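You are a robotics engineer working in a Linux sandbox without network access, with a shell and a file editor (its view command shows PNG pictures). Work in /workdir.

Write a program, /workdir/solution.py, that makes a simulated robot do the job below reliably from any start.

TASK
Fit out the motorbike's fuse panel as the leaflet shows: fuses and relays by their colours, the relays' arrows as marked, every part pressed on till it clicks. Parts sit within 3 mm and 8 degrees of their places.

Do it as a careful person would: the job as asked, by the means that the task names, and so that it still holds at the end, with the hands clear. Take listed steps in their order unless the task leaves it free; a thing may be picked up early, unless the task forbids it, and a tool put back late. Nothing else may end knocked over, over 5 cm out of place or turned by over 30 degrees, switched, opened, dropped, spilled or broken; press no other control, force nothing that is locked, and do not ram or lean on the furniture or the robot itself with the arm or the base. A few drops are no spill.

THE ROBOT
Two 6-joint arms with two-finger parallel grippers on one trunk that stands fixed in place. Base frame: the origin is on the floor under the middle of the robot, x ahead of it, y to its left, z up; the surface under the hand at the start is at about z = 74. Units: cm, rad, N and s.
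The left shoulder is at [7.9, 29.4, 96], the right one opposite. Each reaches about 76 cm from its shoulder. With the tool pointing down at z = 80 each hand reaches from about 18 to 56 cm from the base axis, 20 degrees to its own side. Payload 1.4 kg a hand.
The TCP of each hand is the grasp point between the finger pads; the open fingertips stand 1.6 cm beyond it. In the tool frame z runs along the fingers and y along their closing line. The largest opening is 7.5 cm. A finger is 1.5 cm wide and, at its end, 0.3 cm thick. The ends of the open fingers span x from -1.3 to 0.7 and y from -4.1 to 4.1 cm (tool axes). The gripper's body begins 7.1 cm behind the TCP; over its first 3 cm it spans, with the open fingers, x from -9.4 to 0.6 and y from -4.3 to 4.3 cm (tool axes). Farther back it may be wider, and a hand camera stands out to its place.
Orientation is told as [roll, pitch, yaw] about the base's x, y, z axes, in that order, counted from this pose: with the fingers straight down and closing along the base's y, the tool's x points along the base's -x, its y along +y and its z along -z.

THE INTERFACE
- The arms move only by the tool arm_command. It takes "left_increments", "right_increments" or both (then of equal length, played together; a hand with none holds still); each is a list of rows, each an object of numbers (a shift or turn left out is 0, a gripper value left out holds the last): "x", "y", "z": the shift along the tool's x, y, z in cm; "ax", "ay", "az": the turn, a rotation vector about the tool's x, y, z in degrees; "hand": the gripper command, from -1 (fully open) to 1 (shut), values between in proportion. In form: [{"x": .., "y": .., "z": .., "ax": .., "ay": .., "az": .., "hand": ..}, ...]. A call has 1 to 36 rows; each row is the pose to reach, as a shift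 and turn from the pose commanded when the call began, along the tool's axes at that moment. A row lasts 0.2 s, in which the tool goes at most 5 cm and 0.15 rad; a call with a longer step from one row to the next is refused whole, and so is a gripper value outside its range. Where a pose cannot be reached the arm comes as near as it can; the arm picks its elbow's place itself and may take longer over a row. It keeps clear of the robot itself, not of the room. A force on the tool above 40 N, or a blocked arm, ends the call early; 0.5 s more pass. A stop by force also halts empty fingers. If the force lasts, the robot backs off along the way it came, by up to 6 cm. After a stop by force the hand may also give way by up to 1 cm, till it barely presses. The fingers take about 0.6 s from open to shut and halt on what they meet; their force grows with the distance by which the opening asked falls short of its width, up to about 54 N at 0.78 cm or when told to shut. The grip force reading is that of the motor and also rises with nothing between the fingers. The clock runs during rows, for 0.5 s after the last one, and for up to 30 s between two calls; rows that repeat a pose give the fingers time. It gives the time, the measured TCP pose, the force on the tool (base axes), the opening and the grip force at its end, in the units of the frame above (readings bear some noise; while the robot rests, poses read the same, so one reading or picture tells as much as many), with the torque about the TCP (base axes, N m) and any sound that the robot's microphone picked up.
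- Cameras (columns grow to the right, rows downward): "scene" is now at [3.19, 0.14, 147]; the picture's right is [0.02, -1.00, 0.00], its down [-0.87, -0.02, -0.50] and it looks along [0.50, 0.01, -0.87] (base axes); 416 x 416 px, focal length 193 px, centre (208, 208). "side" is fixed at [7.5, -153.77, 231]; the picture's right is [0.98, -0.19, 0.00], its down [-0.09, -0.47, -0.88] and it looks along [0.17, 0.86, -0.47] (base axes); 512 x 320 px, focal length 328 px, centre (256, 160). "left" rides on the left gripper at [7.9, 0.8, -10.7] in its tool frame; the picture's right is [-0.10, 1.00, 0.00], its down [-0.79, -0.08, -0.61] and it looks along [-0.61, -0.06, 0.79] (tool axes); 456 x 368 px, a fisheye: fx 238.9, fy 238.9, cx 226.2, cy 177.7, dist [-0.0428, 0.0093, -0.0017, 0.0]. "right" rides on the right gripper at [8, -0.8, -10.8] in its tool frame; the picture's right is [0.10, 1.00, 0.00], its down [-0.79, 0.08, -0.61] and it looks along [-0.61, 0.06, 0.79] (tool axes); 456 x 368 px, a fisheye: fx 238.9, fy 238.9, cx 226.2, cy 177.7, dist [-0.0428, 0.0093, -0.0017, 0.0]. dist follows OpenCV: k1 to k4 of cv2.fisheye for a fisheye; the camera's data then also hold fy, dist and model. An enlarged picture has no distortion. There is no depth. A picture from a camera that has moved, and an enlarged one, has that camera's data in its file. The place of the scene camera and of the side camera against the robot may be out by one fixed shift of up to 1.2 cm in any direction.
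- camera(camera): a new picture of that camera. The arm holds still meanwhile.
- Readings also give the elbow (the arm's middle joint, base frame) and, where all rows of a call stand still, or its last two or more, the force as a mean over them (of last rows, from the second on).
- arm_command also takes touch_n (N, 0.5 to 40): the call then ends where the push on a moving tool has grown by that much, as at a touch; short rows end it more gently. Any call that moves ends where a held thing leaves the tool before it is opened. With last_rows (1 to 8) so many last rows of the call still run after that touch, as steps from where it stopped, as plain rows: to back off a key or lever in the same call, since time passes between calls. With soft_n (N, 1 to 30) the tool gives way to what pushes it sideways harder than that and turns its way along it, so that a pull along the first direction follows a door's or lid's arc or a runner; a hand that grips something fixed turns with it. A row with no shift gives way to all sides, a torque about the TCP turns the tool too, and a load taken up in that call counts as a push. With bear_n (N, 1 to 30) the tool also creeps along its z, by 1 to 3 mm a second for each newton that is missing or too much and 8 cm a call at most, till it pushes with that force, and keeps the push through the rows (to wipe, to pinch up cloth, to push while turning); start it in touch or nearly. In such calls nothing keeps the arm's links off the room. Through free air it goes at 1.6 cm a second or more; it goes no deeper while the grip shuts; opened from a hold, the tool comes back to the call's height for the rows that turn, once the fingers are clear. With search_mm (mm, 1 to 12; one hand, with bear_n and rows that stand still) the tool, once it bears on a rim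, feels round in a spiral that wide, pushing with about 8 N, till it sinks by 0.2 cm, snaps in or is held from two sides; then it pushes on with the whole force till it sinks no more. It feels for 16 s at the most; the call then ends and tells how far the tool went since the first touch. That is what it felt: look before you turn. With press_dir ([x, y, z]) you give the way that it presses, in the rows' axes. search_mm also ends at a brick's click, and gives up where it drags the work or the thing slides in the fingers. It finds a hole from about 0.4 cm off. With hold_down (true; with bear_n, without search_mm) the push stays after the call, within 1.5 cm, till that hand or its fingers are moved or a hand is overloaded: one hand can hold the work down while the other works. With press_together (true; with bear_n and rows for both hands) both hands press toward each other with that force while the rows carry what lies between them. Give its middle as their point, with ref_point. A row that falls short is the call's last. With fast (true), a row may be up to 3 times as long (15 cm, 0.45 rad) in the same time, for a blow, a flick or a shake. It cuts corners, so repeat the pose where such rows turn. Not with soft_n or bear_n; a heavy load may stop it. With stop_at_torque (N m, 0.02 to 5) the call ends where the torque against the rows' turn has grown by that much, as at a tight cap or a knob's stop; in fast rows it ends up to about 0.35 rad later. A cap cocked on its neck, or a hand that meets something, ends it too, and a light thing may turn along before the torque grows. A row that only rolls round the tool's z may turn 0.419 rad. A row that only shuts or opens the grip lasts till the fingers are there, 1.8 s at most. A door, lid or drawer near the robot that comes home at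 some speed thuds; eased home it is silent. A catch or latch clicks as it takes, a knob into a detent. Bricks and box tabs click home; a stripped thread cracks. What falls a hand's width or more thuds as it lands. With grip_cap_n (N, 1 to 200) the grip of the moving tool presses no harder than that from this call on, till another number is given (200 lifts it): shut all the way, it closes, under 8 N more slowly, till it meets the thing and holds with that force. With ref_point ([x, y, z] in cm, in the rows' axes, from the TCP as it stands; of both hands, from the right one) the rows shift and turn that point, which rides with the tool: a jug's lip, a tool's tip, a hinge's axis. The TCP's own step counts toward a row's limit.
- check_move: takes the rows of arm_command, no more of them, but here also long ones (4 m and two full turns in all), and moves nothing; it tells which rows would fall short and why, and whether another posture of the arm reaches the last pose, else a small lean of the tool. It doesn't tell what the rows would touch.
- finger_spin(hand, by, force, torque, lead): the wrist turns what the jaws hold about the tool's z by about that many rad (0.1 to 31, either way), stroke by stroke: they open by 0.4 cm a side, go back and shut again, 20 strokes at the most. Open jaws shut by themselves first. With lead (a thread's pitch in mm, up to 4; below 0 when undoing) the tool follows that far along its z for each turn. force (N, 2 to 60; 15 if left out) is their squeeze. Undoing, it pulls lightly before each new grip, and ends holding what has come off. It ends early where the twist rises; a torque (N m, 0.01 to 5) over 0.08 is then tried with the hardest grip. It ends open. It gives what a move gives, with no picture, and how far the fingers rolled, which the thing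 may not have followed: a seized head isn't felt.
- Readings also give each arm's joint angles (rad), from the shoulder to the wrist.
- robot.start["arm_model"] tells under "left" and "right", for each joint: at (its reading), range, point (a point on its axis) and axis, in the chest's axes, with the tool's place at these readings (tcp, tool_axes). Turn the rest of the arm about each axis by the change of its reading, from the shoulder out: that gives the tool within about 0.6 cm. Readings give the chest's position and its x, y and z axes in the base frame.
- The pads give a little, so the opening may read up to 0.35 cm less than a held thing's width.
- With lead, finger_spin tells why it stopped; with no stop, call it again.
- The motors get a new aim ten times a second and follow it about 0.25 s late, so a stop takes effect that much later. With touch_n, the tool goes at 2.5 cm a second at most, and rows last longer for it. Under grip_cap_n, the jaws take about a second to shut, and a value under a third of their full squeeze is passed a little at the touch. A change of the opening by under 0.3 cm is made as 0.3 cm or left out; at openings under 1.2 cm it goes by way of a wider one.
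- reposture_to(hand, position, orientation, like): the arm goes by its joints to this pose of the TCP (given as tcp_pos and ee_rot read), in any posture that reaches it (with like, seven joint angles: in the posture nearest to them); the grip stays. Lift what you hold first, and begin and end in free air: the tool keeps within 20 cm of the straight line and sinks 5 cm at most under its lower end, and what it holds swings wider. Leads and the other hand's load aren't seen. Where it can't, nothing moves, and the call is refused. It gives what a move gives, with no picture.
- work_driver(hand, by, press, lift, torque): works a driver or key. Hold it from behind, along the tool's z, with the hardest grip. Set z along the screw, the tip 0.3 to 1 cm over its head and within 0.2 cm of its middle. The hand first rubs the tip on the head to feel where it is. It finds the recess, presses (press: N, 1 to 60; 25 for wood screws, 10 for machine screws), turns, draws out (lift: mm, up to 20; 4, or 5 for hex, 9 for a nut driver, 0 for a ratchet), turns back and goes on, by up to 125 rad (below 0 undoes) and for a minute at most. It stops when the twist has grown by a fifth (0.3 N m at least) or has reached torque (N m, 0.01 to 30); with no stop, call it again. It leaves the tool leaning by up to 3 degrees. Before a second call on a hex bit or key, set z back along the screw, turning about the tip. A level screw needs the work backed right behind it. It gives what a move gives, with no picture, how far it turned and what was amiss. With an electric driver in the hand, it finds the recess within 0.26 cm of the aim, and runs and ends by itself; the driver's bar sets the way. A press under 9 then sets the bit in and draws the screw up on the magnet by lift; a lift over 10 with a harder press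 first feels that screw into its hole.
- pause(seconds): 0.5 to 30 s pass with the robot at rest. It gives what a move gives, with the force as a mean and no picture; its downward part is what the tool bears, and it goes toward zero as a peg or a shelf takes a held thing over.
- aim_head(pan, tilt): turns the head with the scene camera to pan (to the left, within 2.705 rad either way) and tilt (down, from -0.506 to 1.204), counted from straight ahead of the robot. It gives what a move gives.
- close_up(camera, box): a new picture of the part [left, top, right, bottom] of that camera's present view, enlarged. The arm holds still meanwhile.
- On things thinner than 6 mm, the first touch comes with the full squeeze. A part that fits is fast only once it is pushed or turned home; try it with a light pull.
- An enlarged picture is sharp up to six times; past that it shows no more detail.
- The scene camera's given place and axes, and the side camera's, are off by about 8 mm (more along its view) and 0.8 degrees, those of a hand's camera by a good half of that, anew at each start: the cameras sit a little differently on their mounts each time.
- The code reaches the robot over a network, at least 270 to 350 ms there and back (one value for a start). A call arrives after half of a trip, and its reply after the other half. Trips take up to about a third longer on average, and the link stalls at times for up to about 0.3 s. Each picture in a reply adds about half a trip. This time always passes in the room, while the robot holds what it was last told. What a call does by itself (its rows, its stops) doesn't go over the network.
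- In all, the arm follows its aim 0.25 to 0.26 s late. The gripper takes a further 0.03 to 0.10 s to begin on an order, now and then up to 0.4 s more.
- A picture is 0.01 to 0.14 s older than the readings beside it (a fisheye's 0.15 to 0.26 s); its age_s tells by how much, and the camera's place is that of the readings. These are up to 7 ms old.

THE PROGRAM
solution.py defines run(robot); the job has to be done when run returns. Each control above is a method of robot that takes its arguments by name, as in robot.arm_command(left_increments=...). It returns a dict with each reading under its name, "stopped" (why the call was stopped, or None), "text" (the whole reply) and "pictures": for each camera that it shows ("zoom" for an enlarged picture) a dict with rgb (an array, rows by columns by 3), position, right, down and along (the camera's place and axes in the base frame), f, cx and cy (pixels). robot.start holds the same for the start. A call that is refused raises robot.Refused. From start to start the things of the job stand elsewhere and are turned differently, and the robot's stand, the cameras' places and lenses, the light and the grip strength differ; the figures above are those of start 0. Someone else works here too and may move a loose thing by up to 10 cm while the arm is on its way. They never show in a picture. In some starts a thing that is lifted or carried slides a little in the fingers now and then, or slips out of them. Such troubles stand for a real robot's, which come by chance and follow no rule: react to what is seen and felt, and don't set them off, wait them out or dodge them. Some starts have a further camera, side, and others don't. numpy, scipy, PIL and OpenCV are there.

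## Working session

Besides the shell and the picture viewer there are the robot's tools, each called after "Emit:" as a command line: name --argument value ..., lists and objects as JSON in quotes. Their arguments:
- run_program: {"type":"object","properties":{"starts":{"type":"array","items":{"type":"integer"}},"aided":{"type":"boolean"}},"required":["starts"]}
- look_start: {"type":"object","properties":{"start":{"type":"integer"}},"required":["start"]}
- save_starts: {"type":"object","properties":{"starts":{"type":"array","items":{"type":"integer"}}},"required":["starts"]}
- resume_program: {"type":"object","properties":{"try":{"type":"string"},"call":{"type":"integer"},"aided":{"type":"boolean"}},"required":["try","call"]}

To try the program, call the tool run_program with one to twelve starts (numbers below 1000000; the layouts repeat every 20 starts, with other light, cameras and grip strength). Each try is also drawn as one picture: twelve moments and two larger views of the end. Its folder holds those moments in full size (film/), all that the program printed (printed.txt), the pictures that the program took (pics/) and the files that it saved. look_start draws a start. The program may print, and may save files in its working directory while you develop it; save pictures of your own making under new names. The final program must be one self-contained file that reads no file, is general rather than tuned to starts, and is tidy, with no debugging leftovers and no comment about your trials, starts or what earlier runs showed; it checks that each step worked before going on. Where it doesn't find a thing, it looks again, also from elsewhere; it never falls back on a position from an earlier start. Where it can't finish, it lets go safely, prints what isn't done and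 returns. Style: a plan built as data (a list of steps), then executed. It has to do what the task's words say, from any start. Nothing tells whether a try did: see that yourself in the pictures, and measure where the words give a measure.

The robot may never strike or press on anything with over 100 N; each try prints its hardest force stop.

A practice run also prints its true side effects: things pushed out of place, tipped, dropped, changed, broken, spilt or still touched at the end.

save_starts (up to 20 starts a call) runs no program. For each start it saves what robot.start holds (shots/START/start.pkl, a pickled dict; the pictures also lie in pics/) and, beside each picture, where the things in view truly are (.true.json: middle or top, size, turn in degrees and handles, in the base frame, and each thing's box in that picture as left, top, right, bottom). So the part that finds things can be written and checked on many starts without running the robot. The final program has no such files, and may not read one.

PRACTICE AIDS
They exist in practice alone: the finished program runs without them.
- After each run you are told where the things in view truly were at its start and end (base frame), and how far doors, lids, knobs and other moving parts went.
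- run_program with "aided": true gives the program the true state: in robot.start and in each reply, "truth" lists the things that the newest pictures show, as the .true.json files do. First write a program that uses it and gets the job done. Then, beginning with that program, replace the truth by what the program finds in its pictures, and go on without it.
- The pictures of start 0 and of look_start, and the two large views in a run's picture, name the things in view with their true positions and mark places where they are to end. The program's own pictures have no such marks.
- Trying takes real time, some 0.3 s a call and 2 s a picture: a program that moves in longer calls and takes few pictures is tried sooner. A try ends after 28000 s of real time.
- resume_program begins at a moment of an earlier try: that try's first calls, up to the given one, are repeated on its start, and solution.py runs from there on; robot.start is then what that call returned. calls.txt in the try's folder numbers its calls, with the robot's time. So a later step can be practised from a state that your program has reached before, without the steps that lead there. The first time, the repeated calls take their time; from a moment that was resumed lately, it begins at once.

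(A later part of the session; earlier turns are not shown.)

```bash
cd /workdir && cat src/j_skills.py
```

```text
# ---------------------------------------------------------------- picking, passing on and pressing home

GIVE = 0.02  # cm by which an arm bends under each newton without its readings showing it
HARDEST = 36
TRIES = 10
TRIES = 7  # dbg


class Fitter(Planner):
    """Does the work, and checks each step by eye, ear or feel."""

    pops = 0

    @staticmethod
    def track(view, part, hand, radius, least):
        """Fit a held part in a view, given a belief about the hand's pose, and correct how it is held.

        The part may have slid between the pads. Gives its pose, or None if it scores less than the least.
        """
        placed, pads = hand.moved(right=part.belief.T), inv(part.belief.T) @ shift(0.5 * EZ)

        def trial(cm, degrees, start=None):
            doubt = part.belief.cov + spread((cm, cm / 15, cm), (0.4, degrees, 0.4), pads)
            return *placed.moved(more=doubt).after(view, part.shape, radius, start=start), doubt

        belief, fit, doubt = trial(0.1, 2)
        if fit.score < 0.5:
            turned = placed.T @ pads @ turn(EY, np.arange(-60, 61, 5)) @ inv(pads)
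            trials = [trial(0.5, 20, T) for _, T in candidates(view, part.shape, turned, 1.0, 6, 80)]
            best = max(trials, key=lambda other: other[1].evidence)
            log('  slid?', fit.score, best[1].score, int(fit.length), int(best[1].length))  # dbg
            if best[1].score > fit.score + 0.06:
                belief, fit, doubt = best
        log('track', part.name, fit.score, int(fit.length), deg(inv(placed.T) @ belief.T)); show('track', view, (part.shape, fit.T))  # dbg
        if fit.score < least:
            return None
        share = doubt @ inv(doubt + placed.cov)
        part.belief = Belief(part.belief.T @ twist(share @ untwist(inv(placed.T) @ belief.T)),
                             doubt - share @ (doubt + placed.cov - belief.cov) @ share.T)
        return belief.T

    def inspect(self, part):
        """Measure with a hand's own camera how it holds a part."""
        arm = part.hand
        if not part.gripped:
            raise Trouble(f'the {part.name} has slipped out')
        view = arm.view(part.middle, part.shape.span + 1.0).seen_from(arm.pose)
        if self.track(view, part, Belief(np.eye(4), np.zeros((6, 6))), 0.4, 0.2) is None:
            raise Trouble(f'the {part.name} is not made out in the {arm.name} hand')
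        if part.round:
            spun = [part.belief.moved(right=T, more=spread(0.02, (0.2, 0.2, 8))).after(view, part.shape, 0.1)
                    for T in turn(EZ, np.arange(0, 161, 20))]
            belief, fit = max(spun, key=lambda trial: trial[1].score)
            log('  spun?', spun[0][1].score, fit.score, deg(inv(part.belief.T) @ belief.T)[5])  # dbg
            part.belief = belief if fit.score > spun[0][1].score + 0.025 else part.belief
        part.read_arrow(view)

    @staticmethod
    def close_on(arm, part, width):
        """Shut the fingers on a part and check that they have met it."""
        arm.grip(0)
        log('shut', arm.name, arm.width, width, np.array(arm.reading('contact_force')))  # dbg
        if not (0.5 * width if part.thin else width - 0.4) < arm.width < width + 0.25:
            raise Trouble(f'the {arm.name} hand missed the {part.name}')

    @staticmethod
    def take(arm, part, T):
        """Note that an arm now holds a part that was at the pose T, square between its fingers."""
        held, middle = inv(arm.pose) @ T, part.shape.middle.copy()
        across = np.eye(3)[np.abs(held[1, :3]).argmax()] * np.sign(held[1, :3])
        if across[2]:
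            middle[2] = part.shape.high[2] - arm.width / 2 - 0.04
        elif part.round:
            across = unit(held[1, :3] * (1, 1, 0))
        square = pose(Rotation.align_vectors([EY], [held[:3, :3] @ across])[0].as_matrix())
        middle = apply(held, middle)
        held = shift(middle * (1, 0, 1)) @ square @ shift(-middle) @ held
        part.belief = Belief(held, spread((0.12, 0.03, 0.12), (1.0, 3, 1.0), inv(held) @ shift(0.5 * EZ)))
        if part.hand:
            part.hand.held = None
        part.hand, part.width, part.clicked, arm.held = arm, arm.width, False, part

    @staticmethod
    def release(part):
        arm = part.hand
        part.belief = Belief(part.seat if part.seated else part.pose, spread(0.3, 3))
        part.hand, part.handlings, arm.held = None, 0, None
        arm.ease()
        arm.withdraw(shift(5 * EZ) @ arm.pose)

    def pick(self, part, hold):
        """Pick a part up from where it lies; for a flat one the fingertips go down till they touch what it lies on."""
        arm, G, width, _ = hold
        self.park(self.other(arm))
        start, opening = part.pose, part.opening(G)
        room = arm.room(arm.reach(start @ G)[0], self.things(but=part)[1:], hand_balls(opening))
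        arm.grip(max(opening + 2 * np.clip(room / 2, 0.15, 0.7), 1.3))
        self.go(arm, start @ G @ part.before(G, 2.5))
        for gap, radius, within in ((2.5, 0.7, 0.3), (0.6, 0.3, 0.08)):
            arm.settle(self.aim(part, start, G) @ part.before(G, gap), within)
            self.look(arm, part, radius)
        T = self.aim(part, start, G)
        part.attempts.append(T)
        arm.settle(T @ part.before(G, 0.3))
        touch = max(arm.force[2], 0) + 5
        arm.slide(T, 0.7)
        flat = part.thin and apply(T, TIP * EZ)[2] < apply(part.pose, part.corners)[:, 2].min() + 0.55
        for deeper in (0, 0.15, 0.3, 0.45, 0.6) if flat else (0, 0):
            if arm.force[2] < touch:
                arm.settle(shift(-deeper * EZ) @ T, 0.06, tries=1)
        log('settled', deg(inv(T) @ arm.pose), np.array(arm.reading('contact_force')))  # dbg
        self.close_on(arm, part, width)
        self.take(arm, part, part.pose)
        arm.withdraw(shift(4 * EZ) @ arm.pose)
        self.inspect(part)
        part.handlings, part.attempts = 0, []

    @staticmethod
    def aim(part, planned, G):
        """The tool's pose for a grasp that was planned when the part was believed at another pose."""
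        turns = turn(EZ, np.arange(4) * 90) if part.arrow is not None else np.eye(4)[None]
        poses = part.pose @ turns
        return poses[np.argmin(degrees_between(planned, poses))] @ G

    def pass_on(self, part, hold):
        """Hand a part to the other hand, which takes it by the given hold."""
        taker, H, width, _ = hold
        giver, place = part.hand, self.meeting(part, part.hold, hold)
        self.park(taker)
        self.go(giver, place @ part.hold.grasp)
        self.inspect(part)
        taker.grip(max(width + 2 * PLAY, 1.3))
        self.go(taker, self.aim(part, place, H) @ part.before(H, 3.5))
        other = Belief(giver.pose, spread(0.4, 1.2))
        for gap, radius in ((1.8, 0.8), (0.5, 0.3), (0.3, 0.2)):
            other = self.sight_hands(part, taker, other, radius)
            G = inv(part.pose) @ self.aim(part, place, H)
            if not np.isfinite(apart(part.hold, [G], [width], 0.03)):
                raise Trouble(f'the {part.name} has slid in the {giver.name} hand')
            T = other.T @ part.belief.T @ G
            taker.settle(T @ part.before(H, gap), 0.25 * gap)
        taker.slide(T, 0.5)
        taker.settle(T, 0.06, tries=2)
        log('settled', deg(inv(T) @ taker.pose), np.array(taker.reading('contact_force')))  # dbg
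        before = giver.pose
        self.close_on(taker, part, width)
        self.take(taker, part, other.T @ inv(before) @ part.pose)
        part.handlings += 1
        giver.ease()
        giver.withdraw(giver.pose @ shift(-6 * EZ))
        self.inspect(part)
        self.park(giver)

    def sight_hands(self, part, taker, other, radius):
        """Refine, by the cameras of both hands, the belief of where the giving one is for the taking one."""
        giver, fingers = part.hand, fingers_shape(taker.width)
        tips = other.moved(more=spread(0.03, 0.1)).inverse().moved(right=taker.pose)
        view = giver.view(apply(giver.pose @ tips.T, (-0.7, 0, -0.5)), 3.5 + radius, [(part.shape, part.pose)])
        view = view.seen_from(giver.pose)
        after, fit = tips.after(view, fingers, radius)
        log('tips', fit.score, int(fit.length), deg(inv(tips.T) @ after.T)); show('tips', view, (fingers, fit.T))  # dbg
        found = fit.score > 0.45 and fit.length > 200
        other = (after if found else tips).moved(right=inv(taker.pose)).inverse()
        view = taker.view(apply(other.T @ part.belief.T, part.shape.middle), part.shape.span + radius + 0.6,
                          [(fingers_shape(giver.width), other.T)])
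        seen = self.track(view, part, other, radius, 0.35 if found else 0.25)
        if seen is None and not found:
            raise Trouble(f'the hands do not see each other to pass the {part.name}')
        return other if seen is None else Belief(seen @ inv(part.belief.T), other.cov)

    def lay_down(self, part):
        """Put a held part on a free stretch of the table."""
        arm, T = part.hand, self.resting(part)
        self.park(self.other(arm))
        self.go(arm, shift(4 * EZ) @ T)
        arm.slide(T, 0.7)
        part.layings += 1
        self.release(part)

    def socket(self, arm, part, least=0.35):
        """A view of a part's socket, told against the panel that it shows, and where the panel seems to the arm."""
        X = part.seat[:3, 3]
        seated = [(p.shape, p.pose) for p in self.parts.values() if p.seated and p is not part]
        view = arm.view(X, 4.5 + part.shape.span, seated + self.other(arm).things() + [(part.shape, part.pose)])
        fit = best_fit(view, PANEL, np.eye(4), spread(0.3, 1, shift(X)), 0.5, spacing=9)
        log('socket', arm.name, fit.score, int(fit.length), apply(fit.T, X) - X, deg(fit.T)[3:]); show('socket', view, (PANEL, fit.T))  # dbg
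        if fit.score < least:
            raise Trouble(f'the {arm.name} camera does not make out the socket')
        view = view.seen_from(fit.T)
        return view.but(screens=view.screens[:2] + seated + [(PANEL, np.eye(4))]), fit.T

    def gauge(self, part, helper):
        """Where a held part is against the panel, and whether a helping hand's camera has seen that from the side."""
        arm, seen = part.hand, None
        view, panel = self.socket(arm, part)
        self.track(view.seen_from(inv(panel) @ arm.pose), part, Belief(np.eye(4), np.zeros((6, 6))), 0.3, 0.4)
        tool = Belief(inv(panel) @ arm.pose, spread((0.07, 0.03, 0.1), 0.4))
        if helper:
            with contextlib.suppress(Trouble):
                view = self.socket(helper, part, 0.5)[0]
                view.screens.append((fingers_shape(arm.width), tool.T))
                seen = self.track(view, part, tool, 0.3 + 0.15 * part.shape.span, 0.42)
        log('gauge', (tool.T @ part.belief.T if seen is None else seen)[:3, 3] - part.seat[:3, 3], seen is not None)  # dbg
        return (tool.T @ part.belief.T, False) if seen is None else (seen, True)

    def watch(self, part, swing):
        """Bring the free hand to where it sees a held part from so many degrees off the closing line, if it can."""
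        arm = part.hand
        across = np.outer((1, -1), apply(turn(EZ, swing), unit(arm.pose[:3, 1] * (1, 1, 0)))) + 0.55 * EZ
        with contextlib.suppress(Trouble):
            return self.stand(part.seat[:3, 3] + part.entry * EZ, [self.other(arm)], across, (22, 28, 35), part, arm)

    def line_up(self, part, seat):
        """Bring a held part to just over its socket, and give the tool's pose at which it will be home."""
        arm, sightings = part.hand, 0
        swings = [] if part.clear and not part.presses else [-35, 35, 0]
        helper = self.watch(part, swings.pop()) if swings else None
        for rounds in range(1, 6):
            T, seen = self.gauge(part, helper)
            if not np.isfinite(self.placing_as_held(part)[0]):
                raise Trouble(f'the {part.name} has slid in the {arm.name} hand')
            home, off = seat @ inv(T) @ arm.pose, norm((T - seat)[:2, 3])
            sightings += seen
            last = rounds == 5 or rounds > 1 and off < 0.25 and (sightings > 1 or not seen and not swings)
            arm.settle(shift((part.entry + (0.2 if last else 0.4)) * EZ) @ home, 0.07 if last else 0.1, part.belief.T[:3, 3])
            if last:
                return home
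            if not seen and swings:
                helper = self.watch(part, swings.pop()) or helper

    def press(self, arm, home, rim):
        """Push the tool down toward a pose till there is a click, giving way to the side once in touch, and ease off.

        The push also ends at the hardest force, or at a lesser one while the tool is still higher than the rim.
        Tells whether there was a click.
        """
        lag, clicks = inv(arm.read) @ arm.command, self.link.clicks
        for _ in range(30):
            T, force = arm.pose, arm.force
            left = T[2, 3] - home[2, 3] + GIVE * max(force[2], 0)
            log('  press', deg(T @ inv(home))[3:], (T - home)[:3, 3], left, force, arm.width)  # dbg
            if self.link.clicks > clicks or force[2] > (13 if left > rim else HARDEST) or left < -1.8:
                break
            aside = 0.6 * (home - T)[:2, 3] if force[2] < 5 else 0.04 * force[:2]
            down = 0.45 if 5 < force[2] < 28 and left < rim else 0.22
            try:
                arm.slide(pose(rot(0.5 * untwist(home @ inv(T))[3:]) @ T[:3, :3], T[:3, 3] + (*aside, -down)))
            except Trouble:
                break
        for _ in range(2):
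            arm.step(inv(arm.command) @ shift(GIVE * max(arm.force[2], 0) * EZ) @ arm.read @ lag, 0.5)
        log('  eased', deg(inv(home) @ arm.pose), arm.force, 'snap' * (self.link.clicks > clicks))  # dbg
        return self.link.clicks > clicks

    def insert(self, part):
        """Bring a held part over its socket and press it in."""
        arm, seat = part.hand, part.seat @ self.placing_as_held(part)[1]
        self.park(self.other(arm))
        self.go(arm, shift((part.entry + 4) * EZ) @ seat @ part.hold.grasp)
        arm.slide(shift((part.entry + 1.6) * EZ) @ seat @ part.hold.grasp)
        before = part.belief.T
        self.inspect(part)
        if degrees_between(before, part.belief.T) > 10 or not part.arrow_known:
            raise Trouble(f'the {part.name} is not held as it should be')
        home = self.line_up(part, seat)
        self.park(self.other(arm))
        checkpoint(self, 'hover ' + part.name)  # dbg
        part.seated = part.clicked = self.press(arm, home, part.entry + 0.2)
        part.presses += 1
        if not part.clicked and part.presses % 2 and (part.thin or arm.pose[2, 3] - home[2, 3] > part.entry - 0.5):
            arm.withdraw(shift(2.0 * EZ) @ arm.pose)
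            raise Trouble(f'the {part.name} did not find its socket')
        self.release(part)
        self.check(arm, part)

    def check(self, arm, part, highest=np.inf):
        """See whether a part stands in its socket. It is seated if it has also clicked and is not too high."""
        arm.grip(6)
        view, doubt = self.socket(arm, part)[0], spread((0.08, 0.08, 0.6), 3)
        fit = max((Fit(view, part.shape, part.seat, doubt, 7, shift(z * EZ) @ part.seat, 4)
                   for z in np.arange(0, part.entry + 0.3, 0.2)), key=lambda fit: fit.score)
        off = untwist(inv(part.seat) @ fit.T)
        log('check', part.name, fit.score, int(fit.length), deg(inv(part.seat) @ fit.T), part.clicked); show('check', view, (part.shape, fit.T))  # dbg
        there = fit.length < 60 or fit.score > 0.25 and norm(off[:2]) < 0.35 and norm(off[3:]) < 0.2
        part.seated = part.clicked and there and off[2] < highest
        part.entered = there and not part.seated
        part.belief = Belief(part.seat if part.seated else fit.T, spread(0.1, 1))

    def press_home(self, part):
        """Press on a part that stands in its socket, with shut fingertips."""
        turns = aimed(*(self.rng.uniform(lo, hi, 400) for lo, hi in ((-180, 180), (0, 30), (-180, 180))))
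        poses = part.seat @ shift(part.shape.high[2] * EZ) @ turns @ shift(-np.array([FINGER[0, 1:3].mean(), 0, TIP]))
        costs = np.array([self.stance(arm, poses, np.zeros(len(poses)), self.things(but=part), shift(4 * EZ) @ poses, 0.2, 0)
                          + 15 * (1 + poses[:, 2, 2]) + 2 * np.abs(poses[:, 1, 1]) for arm in self.arms])
        a, k = np.unravel_index(costs.argmin(), costs.shape)
        arm, part.entered = self.arms[a], False
        self.park(self.other(arm))
        arm.grip(0)
        self.go(arm, shift((part.entry + 3) * EZ) @ poses[k])
        home = self.socket(arm, part)[1] @ poses[k]
        arm.settle(shift((part.entry + 0.4) * EZ) @ home, 0.05, TIP * EZ)
        part.seated = part.clicked = self.press(arm, home, part.entry + 1) or part.clicked
        arm.withdraw(shift(5 * EZ) @ arm.pose)
        self.check(arm, part)
        part.entered = False

    def advance(self, part):
        """Take a part one step nearer to its seat."""
        if part.entered:
            return self.press_home(part)
        if not part.hand:
            self.locate(part)
            self.examine(part)
        holds = self.holds(part)
        if not holds and part.hand:
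            self.lay_down(part)
        elif not holds:
            raise Trouble(f'the {part.name} cannot be grasped as it lies')
        elif not part.hand:
            self.pick(part, holds[0])
        elif len(holds) > 1:
            self.pass_on(part, holds[1])
        else:
            self.insert(part)

    def recover(self):
        """After a trouble, note what has been dropped, get the hands out of tight places and look at what they hold."""
        for arm in sorted(self.arms, key=lambda arm: arm.held is not None):
            if arm.held and not arm.held.gripped:
                arm.held.hand = arm.held.belief = arm.held = None
            if arm.room(arm.q, self.things(arm)) < 2:
                if not arm.held:
                    arm.ease()
                arm.slide(shift(3 * EZ) @ arm.pose if arm.held else arm.pose @ shift(-5 * EZ), 0.8)
            if arm.held:
                with contextlib.suppress(Trouble):
                    self.inspect(arm.held)

    def fit(self, name):
        """Get a part into its seat, trying again after troubles, and then put back whatever has popped out."""
        part, trouble, troubles = self.parts[name], None, 0
        for _ in range(40):
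            try:
                if trouble:
                    self.recover()
                trouble = None
                if part.seated:
                    break
                self.advance(part)
            except Trouble as error:
                log('TROUBLE', error)  # dbg
                trouble, troubles, part.handlings = error, troubles + 1, part.handlings + 1
                if troubles > TRIES:
                    raise
        else:
            raise Trouble(f'the {name} does not click')
        log('SEATED', name); checkpoint(self, name)  # dbg
        if self.link.heard.count('pop') > self.pops:
            self.review()

    def review(self):
        """Look at every seated part, and fit those again that have come loose."""
        self.pops = self.link.heard.count('pop')
        fitted = [part for part in self.parts.values() if part.seated]
        for part in fitted:
            with contextlib.suppress(Trouble):
                self.check(self.stand(part.middle, self.arms, EZ - 0.8 * EX, but=part), part, 0.3)
        for part in fitted:
            if not part.seated:
                self.fit(part.name)

    def ready(self, side):
        self.calibrate(self.arms[side == 'right'])

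    def let_go(self):
        """Lay down what is still held and take the hands away."""
        self.recover()
        for arm in self.arms:
            if arm.held:
                self.lay_down(arm.held)
        self.park(*self.arms)
```

```bash
cd /workdir && cat src/i_plan.py
```

```text
# ---------------------------------------------------------------- choosing grasps and where the hands meet

def leaning(poses):
    """By how many degrees the fingers point away from straight down."""
    return np.degrees(np.arccos(-poses[..., 2, 2].clip(-1, 1)))


def by_width(widths, measure):
    """Apply measure(width, indices) to the grasps of each opening."""
    out = np.zeros(len(widths))
    for width in np.unique(widths):
        i = np.flatnonzero(widths == width)
        out[i] = measure(width, i)
    return out


def apart(hold, poses, widths, lenient=0.0):
    """The cost of a second hand's being at each of some grasps beside a hold, both opening a little.

    Hands that close along the same line need more room, since one could shut on the other's fingers.
    """
    _, G, width, _ = hold

    def gap(balls, T, other):
        return clearance(apply(T, balls[:, :3]), balls[:, 3], [(fingers_shape(other, PLAY), np.eye(4)), (WRIST, np.eye(4))], 0.7)

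    def measure(other, i):
        T = inv(G) @ poses[i]
        out = gap(hand_balls(other, PLAY, 0.5), T, width)
        free = out > 0
        out[free] = np.minimum(out[free], gap(hand_balls(width, PLAY, 0.5), inv(T[free]), other))
        return out

    poses, widths = np.array(poses), np.array(widths)
    wrists = apply(inv(G) @ poses, (-4.4, 0, -12))
    out, i = np.full(len(poses), -1.0), np.flatnonzero(norm(wrists - (-4.4, 0, -12), axis=1) > 8)
    out[i] = by_width(widths[i], lambda other, k: measure(other, i[k]))
    return 1.2 + 4 * shortfall(out + lenient - 0.25 * (poses[:, :3, 1] @ G[:3, 1]) ** 2, 0.12, 0.45)


class Planner(Surveyor):
    """Works out by which hands and grasps a part gets from where it is to its seat."""

    def stance(self, arm, poses, widths, things, away, least, floor):
        """The cost of the hand's being at each pose with its fingers nearly shut, and of its way out by away."""
        (q, margin), (back, margin2) = arm.reach(poses), arm.reach(away)
        cost = 1.5 * shortfall(np.minimum(margin, margin2), 0.05, 0.4)
        for angles, others, lo, hi in ((q, things[:1], floor, floor + 0.1), (q, things[1:], least, 1.0),
                                       ((2 * q + back) / 3, things[1:], least, 0), (back, things[1:], 0.4, 0)):
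            i = np.flatnonzero(np.isfinite(cost))
            gap = by_width(widths[i], lambda width, k: arm.room(angles[i[k]], others, hand_balls(width, 0, 0.5)))
            cost[i] += 1.5 * shortfall(gap, lo, max(hi, lo + 1e-3))
        return cost

    def picking(self, arm, part, grasps, widths, costs):
        """The cost of picking a part up by each of some grasps. Each grasp that has failed makes for more caution."""
        poses, caution = part.pose @ grasps, min(len(part.attempts), 2)
        lean = leaning(poses)
        cost = np.where(lean < 55, (lean / (22 if part.thin else 35)) ** 2 + costs * (1 + part.thin), np.inf)
        i = np.flatnonzero(np.isfinite(cost))
        cost[i] += self.stance(arm, poses[i], widths[i], self.things(but=part), poses[i] @ part.before(grasps[i], 2.5),
                               0.2 + 0.15 * caution, -0.15 if part.thin else 0.3)
        return (cost + self.misgivings(arm, part, poses)) * (1 + caution / 2)

    def misgivings(self, arm, part, poses):
        """The cost of poses for picking that leave the camera no sight of the part, or are like one that has failed."""
        eyes = (poses @ shift(-1.5 * EZ) @ arm.eye)[:, :3, 3]
        return (2.0 * blocked(part.middle, unit(eyes - part.middle), 12, self.things(but=part)[2:])
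                + sum(3 * smooth(degrees_between(T, poses), 40, 10) for T in part.attempts))

    def awkward(self, part):
        """A hold that gets a part out of a tight place, with less room and the fingers askew if need be, or None."""
        g, things, options = part.grasps, self.things(but=part), []
        for arm in self.arms:
            ways = g.ways
            for size in (1, 1, 0.7, 0.5, 0.3, 0.15, 0):
                G, widths, cost = g.at(ways)
                poses = part.pose @ G
                (q, margin), (back, margin2) = arm.reach(poses), arm.reach(poses @ part.before(G, 2.5))
                slack = 5 * np.minimum(margin, margin2) - 0.1
                cost = cost * (1 + part.thin) + (leaning(poses) / 40) ** 2 + np.where(leaning(poses) < 70, 0, np.inf)
                cost += self.misgivings(arm, part, poses)
                i = np.argsort(cost - 20 * np.minimum(slack, 0.2))[:700]
                opening = np.ceil(5 * part.opening(G[i]) - 0.4) / 5
                for angles, others, more in ((q, things[:1], 0.45 if part.thin else 0.2), (q, things[1:], 0),
                                             ((2 * q + back) / 3, things[1:], 0.05), (back, things[1:], -0.1)):
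                    gap = by_width(opening, lambda width, k: arm.room(angles[i[k]], others, hand_balls(width, 0, 0.3)))
                    slack[i] = np.minimum(slack[i], gap + more - 9 * (opening > OPENING - 0.6))
                cost += 20 * np.clip(0.45 - slack, 0, 0.5) ** 2 - 20 * np.minimum(slack - 0.05, 0)
                i = i[np.argsort(cost[i])][:25]
                steps = self.rng.normal(size=(25, 24, 6)) * size * (0, 10, 0.1, 0.1, 7, 7) * (np.arange(24) > 0)[:, None]
                ways = (ways[i, None] + steps).reshape(-1, 6)
            k = i[0]
            log('awkward', arm.name, cost[k], slack[k], ways[0], leaning(poses[k]))  # dbg
            options += [(cost[k], Hold(arm, G[k], widths[k], None))] if slack[k] > 0 and np.isfinite(cost[k]) else []
        return min(options, key=lambda option: option[0], default=(0, None))[1]

    def placing(self, arm, part, grasps, widths, least=0.3):
        """The cost of seating a part that is held by each of some grasps, and the best of its twins for that.

        A fuse that is pinched by its narrow sides tips over when it is pressed.
        """
        lean = leaning(grasps)
        i = np.flatnonzero(lean < 50)
        costs = np.full((len(part.twins), len(grasps)), np.inf)
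        for cost, twin in zip(costs, part.twins):
            poses = part.seat @ twin @ grasps[i]
            cost[i] = (lean[i] / 25) ** 2 + self.stance(arm, poses, widths[i], self.things(but=part),
                                                        shift((part.entry + 4) * EZ) @ poses, least, 0) / 2
        return costs.min(0) + 6 * part.thin * grasps[:, 0, 1] ** 2, part.twins[costs.argmin(0)]

    def placing_as_held(self, part):
        arm, G, width, _ = part.hold
        costs, twins = self.placing(arm, part, G[None], np.array([width]), 0.05)
        return costs[0], twins[0]

    def resting(self, part):
        """A pose of the tool that lays a held part on a free stretch of the table, from where it can be fitted."""
        arm, count = part.hand, 6000
        places = self.rng.uniform((-20, -20, 0), (12, 30, 0), (count, 3))
        rests = self.rng.choice(part.rests, count) @ self.rng.choice(part.twins, count)
        poses = shift(places) @ turn(EZ, self.rng.uniform(0, 360, count)) @ rests @ shift(-part.shape.middle)
        corners, poses = apply(poses, part.corners), poses @ inv(part.belief.T)
        balls = hand_balls(arm.width + 2 * PLAY, 0, 0.5)
        lowest, hand = corners[..., 2].min(1), (apply(poses, balls[:, :3])[..., 2] - balls[:, 3]).min(1) - 0.1
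        lift = shift(-np.minimum(lowest, hand)[:, None] * EZ)
        poses, corners, drop = lift @ poses, apply(lift, corners), np.maximum(lowest - hand, 0)
        cost = (shortfall(1.5 - drop, 0, 1.5) + drop + (np.abs(rests[:, 2, 2]) > 0.5) + poses[:, 2, 2]
                + 2 * shortfall(clearance(corners, np.zeros(corners.shape[1]), self.things()[1:], 4), 1, 4)
                + norm(places - (-10, 0, 0), axis=1) / 15 + shortfall(arm.reach(poses)[1], 0.05, 0.3))
        i = np.argsort(cost)[:300]
        cost[i] += self.stance(arm, poses[i], np.full(len(i), arm.width), self.things(), shift(4 * EZ) @ poses[i], 0.5, -0.1)
        options, held = [], part.belief
        for k in [k for k in i[np.argsort(cost[i])] if np.isfinite(cost[k])][:40:4]:
            part.hand, part.belief = None, held.moved(left=poses[k])
            options.append((cost[k] + min(self.chain(part)[0], 20), k))
            part.hand, part.belief = arm, held
            if options[-1][0] < cost[k] + 6:
                break
        if not options:
            raise Trouble(f'there is no room to lay the {part.name} down')
        log('resting', part.name, np.array(options).T[0], (poses[min(options)[1]] @ held.T)[:3, 2:].T.ravel(), drop[min(options)[1]])  # dbg
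        return poses[min(options)[1]]

    def meeting(self, part, hold, following):
        """A pose for a part, low over the table, at which one hand can leave its hold and the other come to its own."""
        rng = np.random.default_rng(part.handlings)
        poses = pose(Rotation.random(5000, rng).as_matrix(), rng.uniform((-18, -14, 10), (-2, 14, 26), (5000, 3)))
        things, giver, taker = self.things(but=part), hold.arm, following.arm
        stops = [(h.arm, h.grasp @ shift(-back * EZ)) for back in (0, 6) for h in (hold, following)]
        for size in (0.25, 0.12, 0):
            angles, margins = zip(*(arm.reach(poses @ T) for arm, T in stops))
            a, b = angles[:2]
            cost = (shortfall(np.array(margins), 0.06, 0.5).sum(0) + poses[:, 2, 3] / 15
                    + norm(poses[:, :2, 3] - (-11, 2), axis=1) / 25 + 0.1 * np.abs(a - giver.q).max(1))
            i = np.argsort(cost)[:min(60, np.isfinite(cost).sum())]
            for (arm, _), q in zip(stops, angles):
                cost[i] += shortfall(arm.room(q[i], things, hand_balls(3.5)), 2.0, 3.0)
            i = [k for k in i[np.argsort(cost[i])][:12] if np.isfinite(cost[k])
                 and taker.room(b[k], giver.things(a[k])[2:], hand_balls(3.5)) > 1.5
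                 and giver.room(a[k], taker.things(b[k])[2:], hand_balls(3.5)) > 1.5]
            if not i:
                return None
            steps = rng.normal(size=(len(i), 60, 6)) * size * (10, 10, 10, 1, 1, 1) * (np.arange(60) > 0)[:, None]
            best, poses = poses[i[0]], (poses[i, None] @ twist(steps)).reshape(-1, 4, 4)
        return best

    def chains(self, part, breadth):
        """Lists of holds that lead to the seat, each with its cost, the cheapest first."""
        g = part.grasps
        last = {arm: self.placing(arm, part, g.poses, g.widths)[0] + 2 * g.costs for arm in self.arms}
        if part.hand:
            starts, options = [(0.0, part.hold)], [(self.placing_as_held(part)[0], [part.hold])]
        else:
            starts, options = [], []
            for arm in self.arms:
                cost = self.picking(arm, part, g.poses, g.widths, g.costs)
                k = np.argmin(cost + last[arm])
                options.append((cost[k] + last[arm][k], [g.by(arm, k)]))
                starts += [(cost[k], g.by(arm, k)) for k in g.best(cost, 45 * breadth)]
        for arm in self.arms:
            takers = g.best(last[arm], 150 * breadth if part.hand else 40 * breadth)
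            options += [(cost + total, [hold, g.by(arm, k)]) for cost, hold in starts if hold.arm is not arm
                        for total, k in self.passes(g, hold, takers, last[arm])]
        if min(cost for cost, _ in options) > 5:
            options += self.detours(g, starts, last, breadth)
        return sorted((option for option in options if np.isfinite(option[0])), key=lambda option: option[0])

    @staticmethod
    def passes(g, hold, takers, ahead):
        """The two best of some grasps to take a part over from a hold, each with its cost and that which lies ahead."""
        cost = ahead[takers] + apart(hold, g.poses[takers], g.widths[takers])
        return [(cost[k], takers[k]) for k in np.argsort(cost)[:2] if np.isfinite(cost[k])]

    def detours(self, g, starts, last, breadth):
        """Chains in which the other hand holds the part for a while and gives it back."""
        options, middles = [], np.flatnonzero(g.ways[:, 1] % (90 if breadth == 1 else 45) == 0)
        for arm in self.arms:
            sources = [start for start in starts if start[1].arm is arm][:25 * breadth]
            ahead, then = np.full(len(g.poses), np.inf), np.zeros(len(g.poses), int)
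            for k in g.best(last[arm], 16 * breadth) if sources else []:
                cost = last[arm][k] + apart(g.by(arm, k), g.poses[middles], g.widths[middles]) + g.costs[middles]
                better = cost < ahead[middles]
                ahead[middles[better]], then[middles[better]] = cost[better], k
            takers = g.best(ahead, 80 * breadth)
            options += [(cost + total, [hold, g.by(self.other(arm), k), g.by(arm, then[k])])
                        for cost, hold in sources for total, k in self.passes(g, hold, takers, ahead)]
        return options

    def polish(self, part, cost, holds):
        """Shift each hold of a chain a little to where it costs the least."""
        holds = list(holds)
        for size, j in itertools.product((1, 0.7, 0.4), [j for j, hold in enumerate(holds) if hold.way is not None]):
            arm, steps = holds[j].arm, self.rng.normal(size=(50, 6)) * size * (np.arange(50) > 0)[:, None]
            ways = holds[j].way + steps * (0, 8, 0.1, 0.1, 0, 0)
            ways[:, 2] = ways[:, 2].clip(0.3, 0.95)
            G, widths, own = part.grasps.at(ways)
            costs = sum(apart(other, G, widths) for other in holds[max(j - 1, 0):j] + holds[j + 1:j + 2])
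            costs = costs + (self.picking(arm, part, G, widths, own) if j == 0 else own if j < len(holds) - 1 else 0)
            if j == len(holds) - 1:
                costs = costs + self.placing(arm, part, G, widths)[0] + 2 * own
            k = costs.argmin()
            if np.isfinite(costs[0]):
                cost, holds[j] = cost + costs[k] - costs[0], Hold(arm, G[k], widths[k], ways[k])
        return cost, holds

    def chain(self, part, breadth=1):
        """The cost and the list of the best holds that lead to the seat and for which the hands can meet."""
        def possible(option):
            return all(self.meeting(part, *pair) is not None for pair in zip(option[1], option[1][1:]))

        found = list(itertools.islice(filter(possible, self.chains(part, breadth)[:14 * breadth]), 3))
        found = sorted(found + [self.polish(part, *option) for option in found], key=lambda option: option[0])
        cost, holds = next(filter(possible, found), (np.inf, []))
        log('chain', part.name, cost, [(h[0].name, (np.round(h[1][:3, 2], 1) + 0).tolist(), (np.round(h[1][:3, 1], 1) + 0).tolist(), np.round(apply(h[1], (0.11, 0, TIP)), 1).tolist()) for h in holds], [round(float(apart(a, [b.grasp], [b.width])[0]), 1) for a, b in zip(holds, holds[1:])])  # dbg
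        return cost, holds

    def holds(self, part):
        """The holds by which to go on with a part; a lone first one if it has to be got into the open.

        There are none if a held part had better be laid down, or a lying one cannot be grasped.
        """
        if part.hand and self.placing_as_held(part)[0] < 4 and part.handlings < 7:
            return [part.hold]
        cost, holds = self.chain(part)
        if cost > 8:
            cost, holds = min((cost, holds), self.chain(part, 3), key=lambda chain: chain[0])
        if part.hand:
            return [] if part.handlings > 4 or cost > 8 + 2 * part.layings else holds
        return holds or [hold for hold in [self.awkward(part)] if hold]
```

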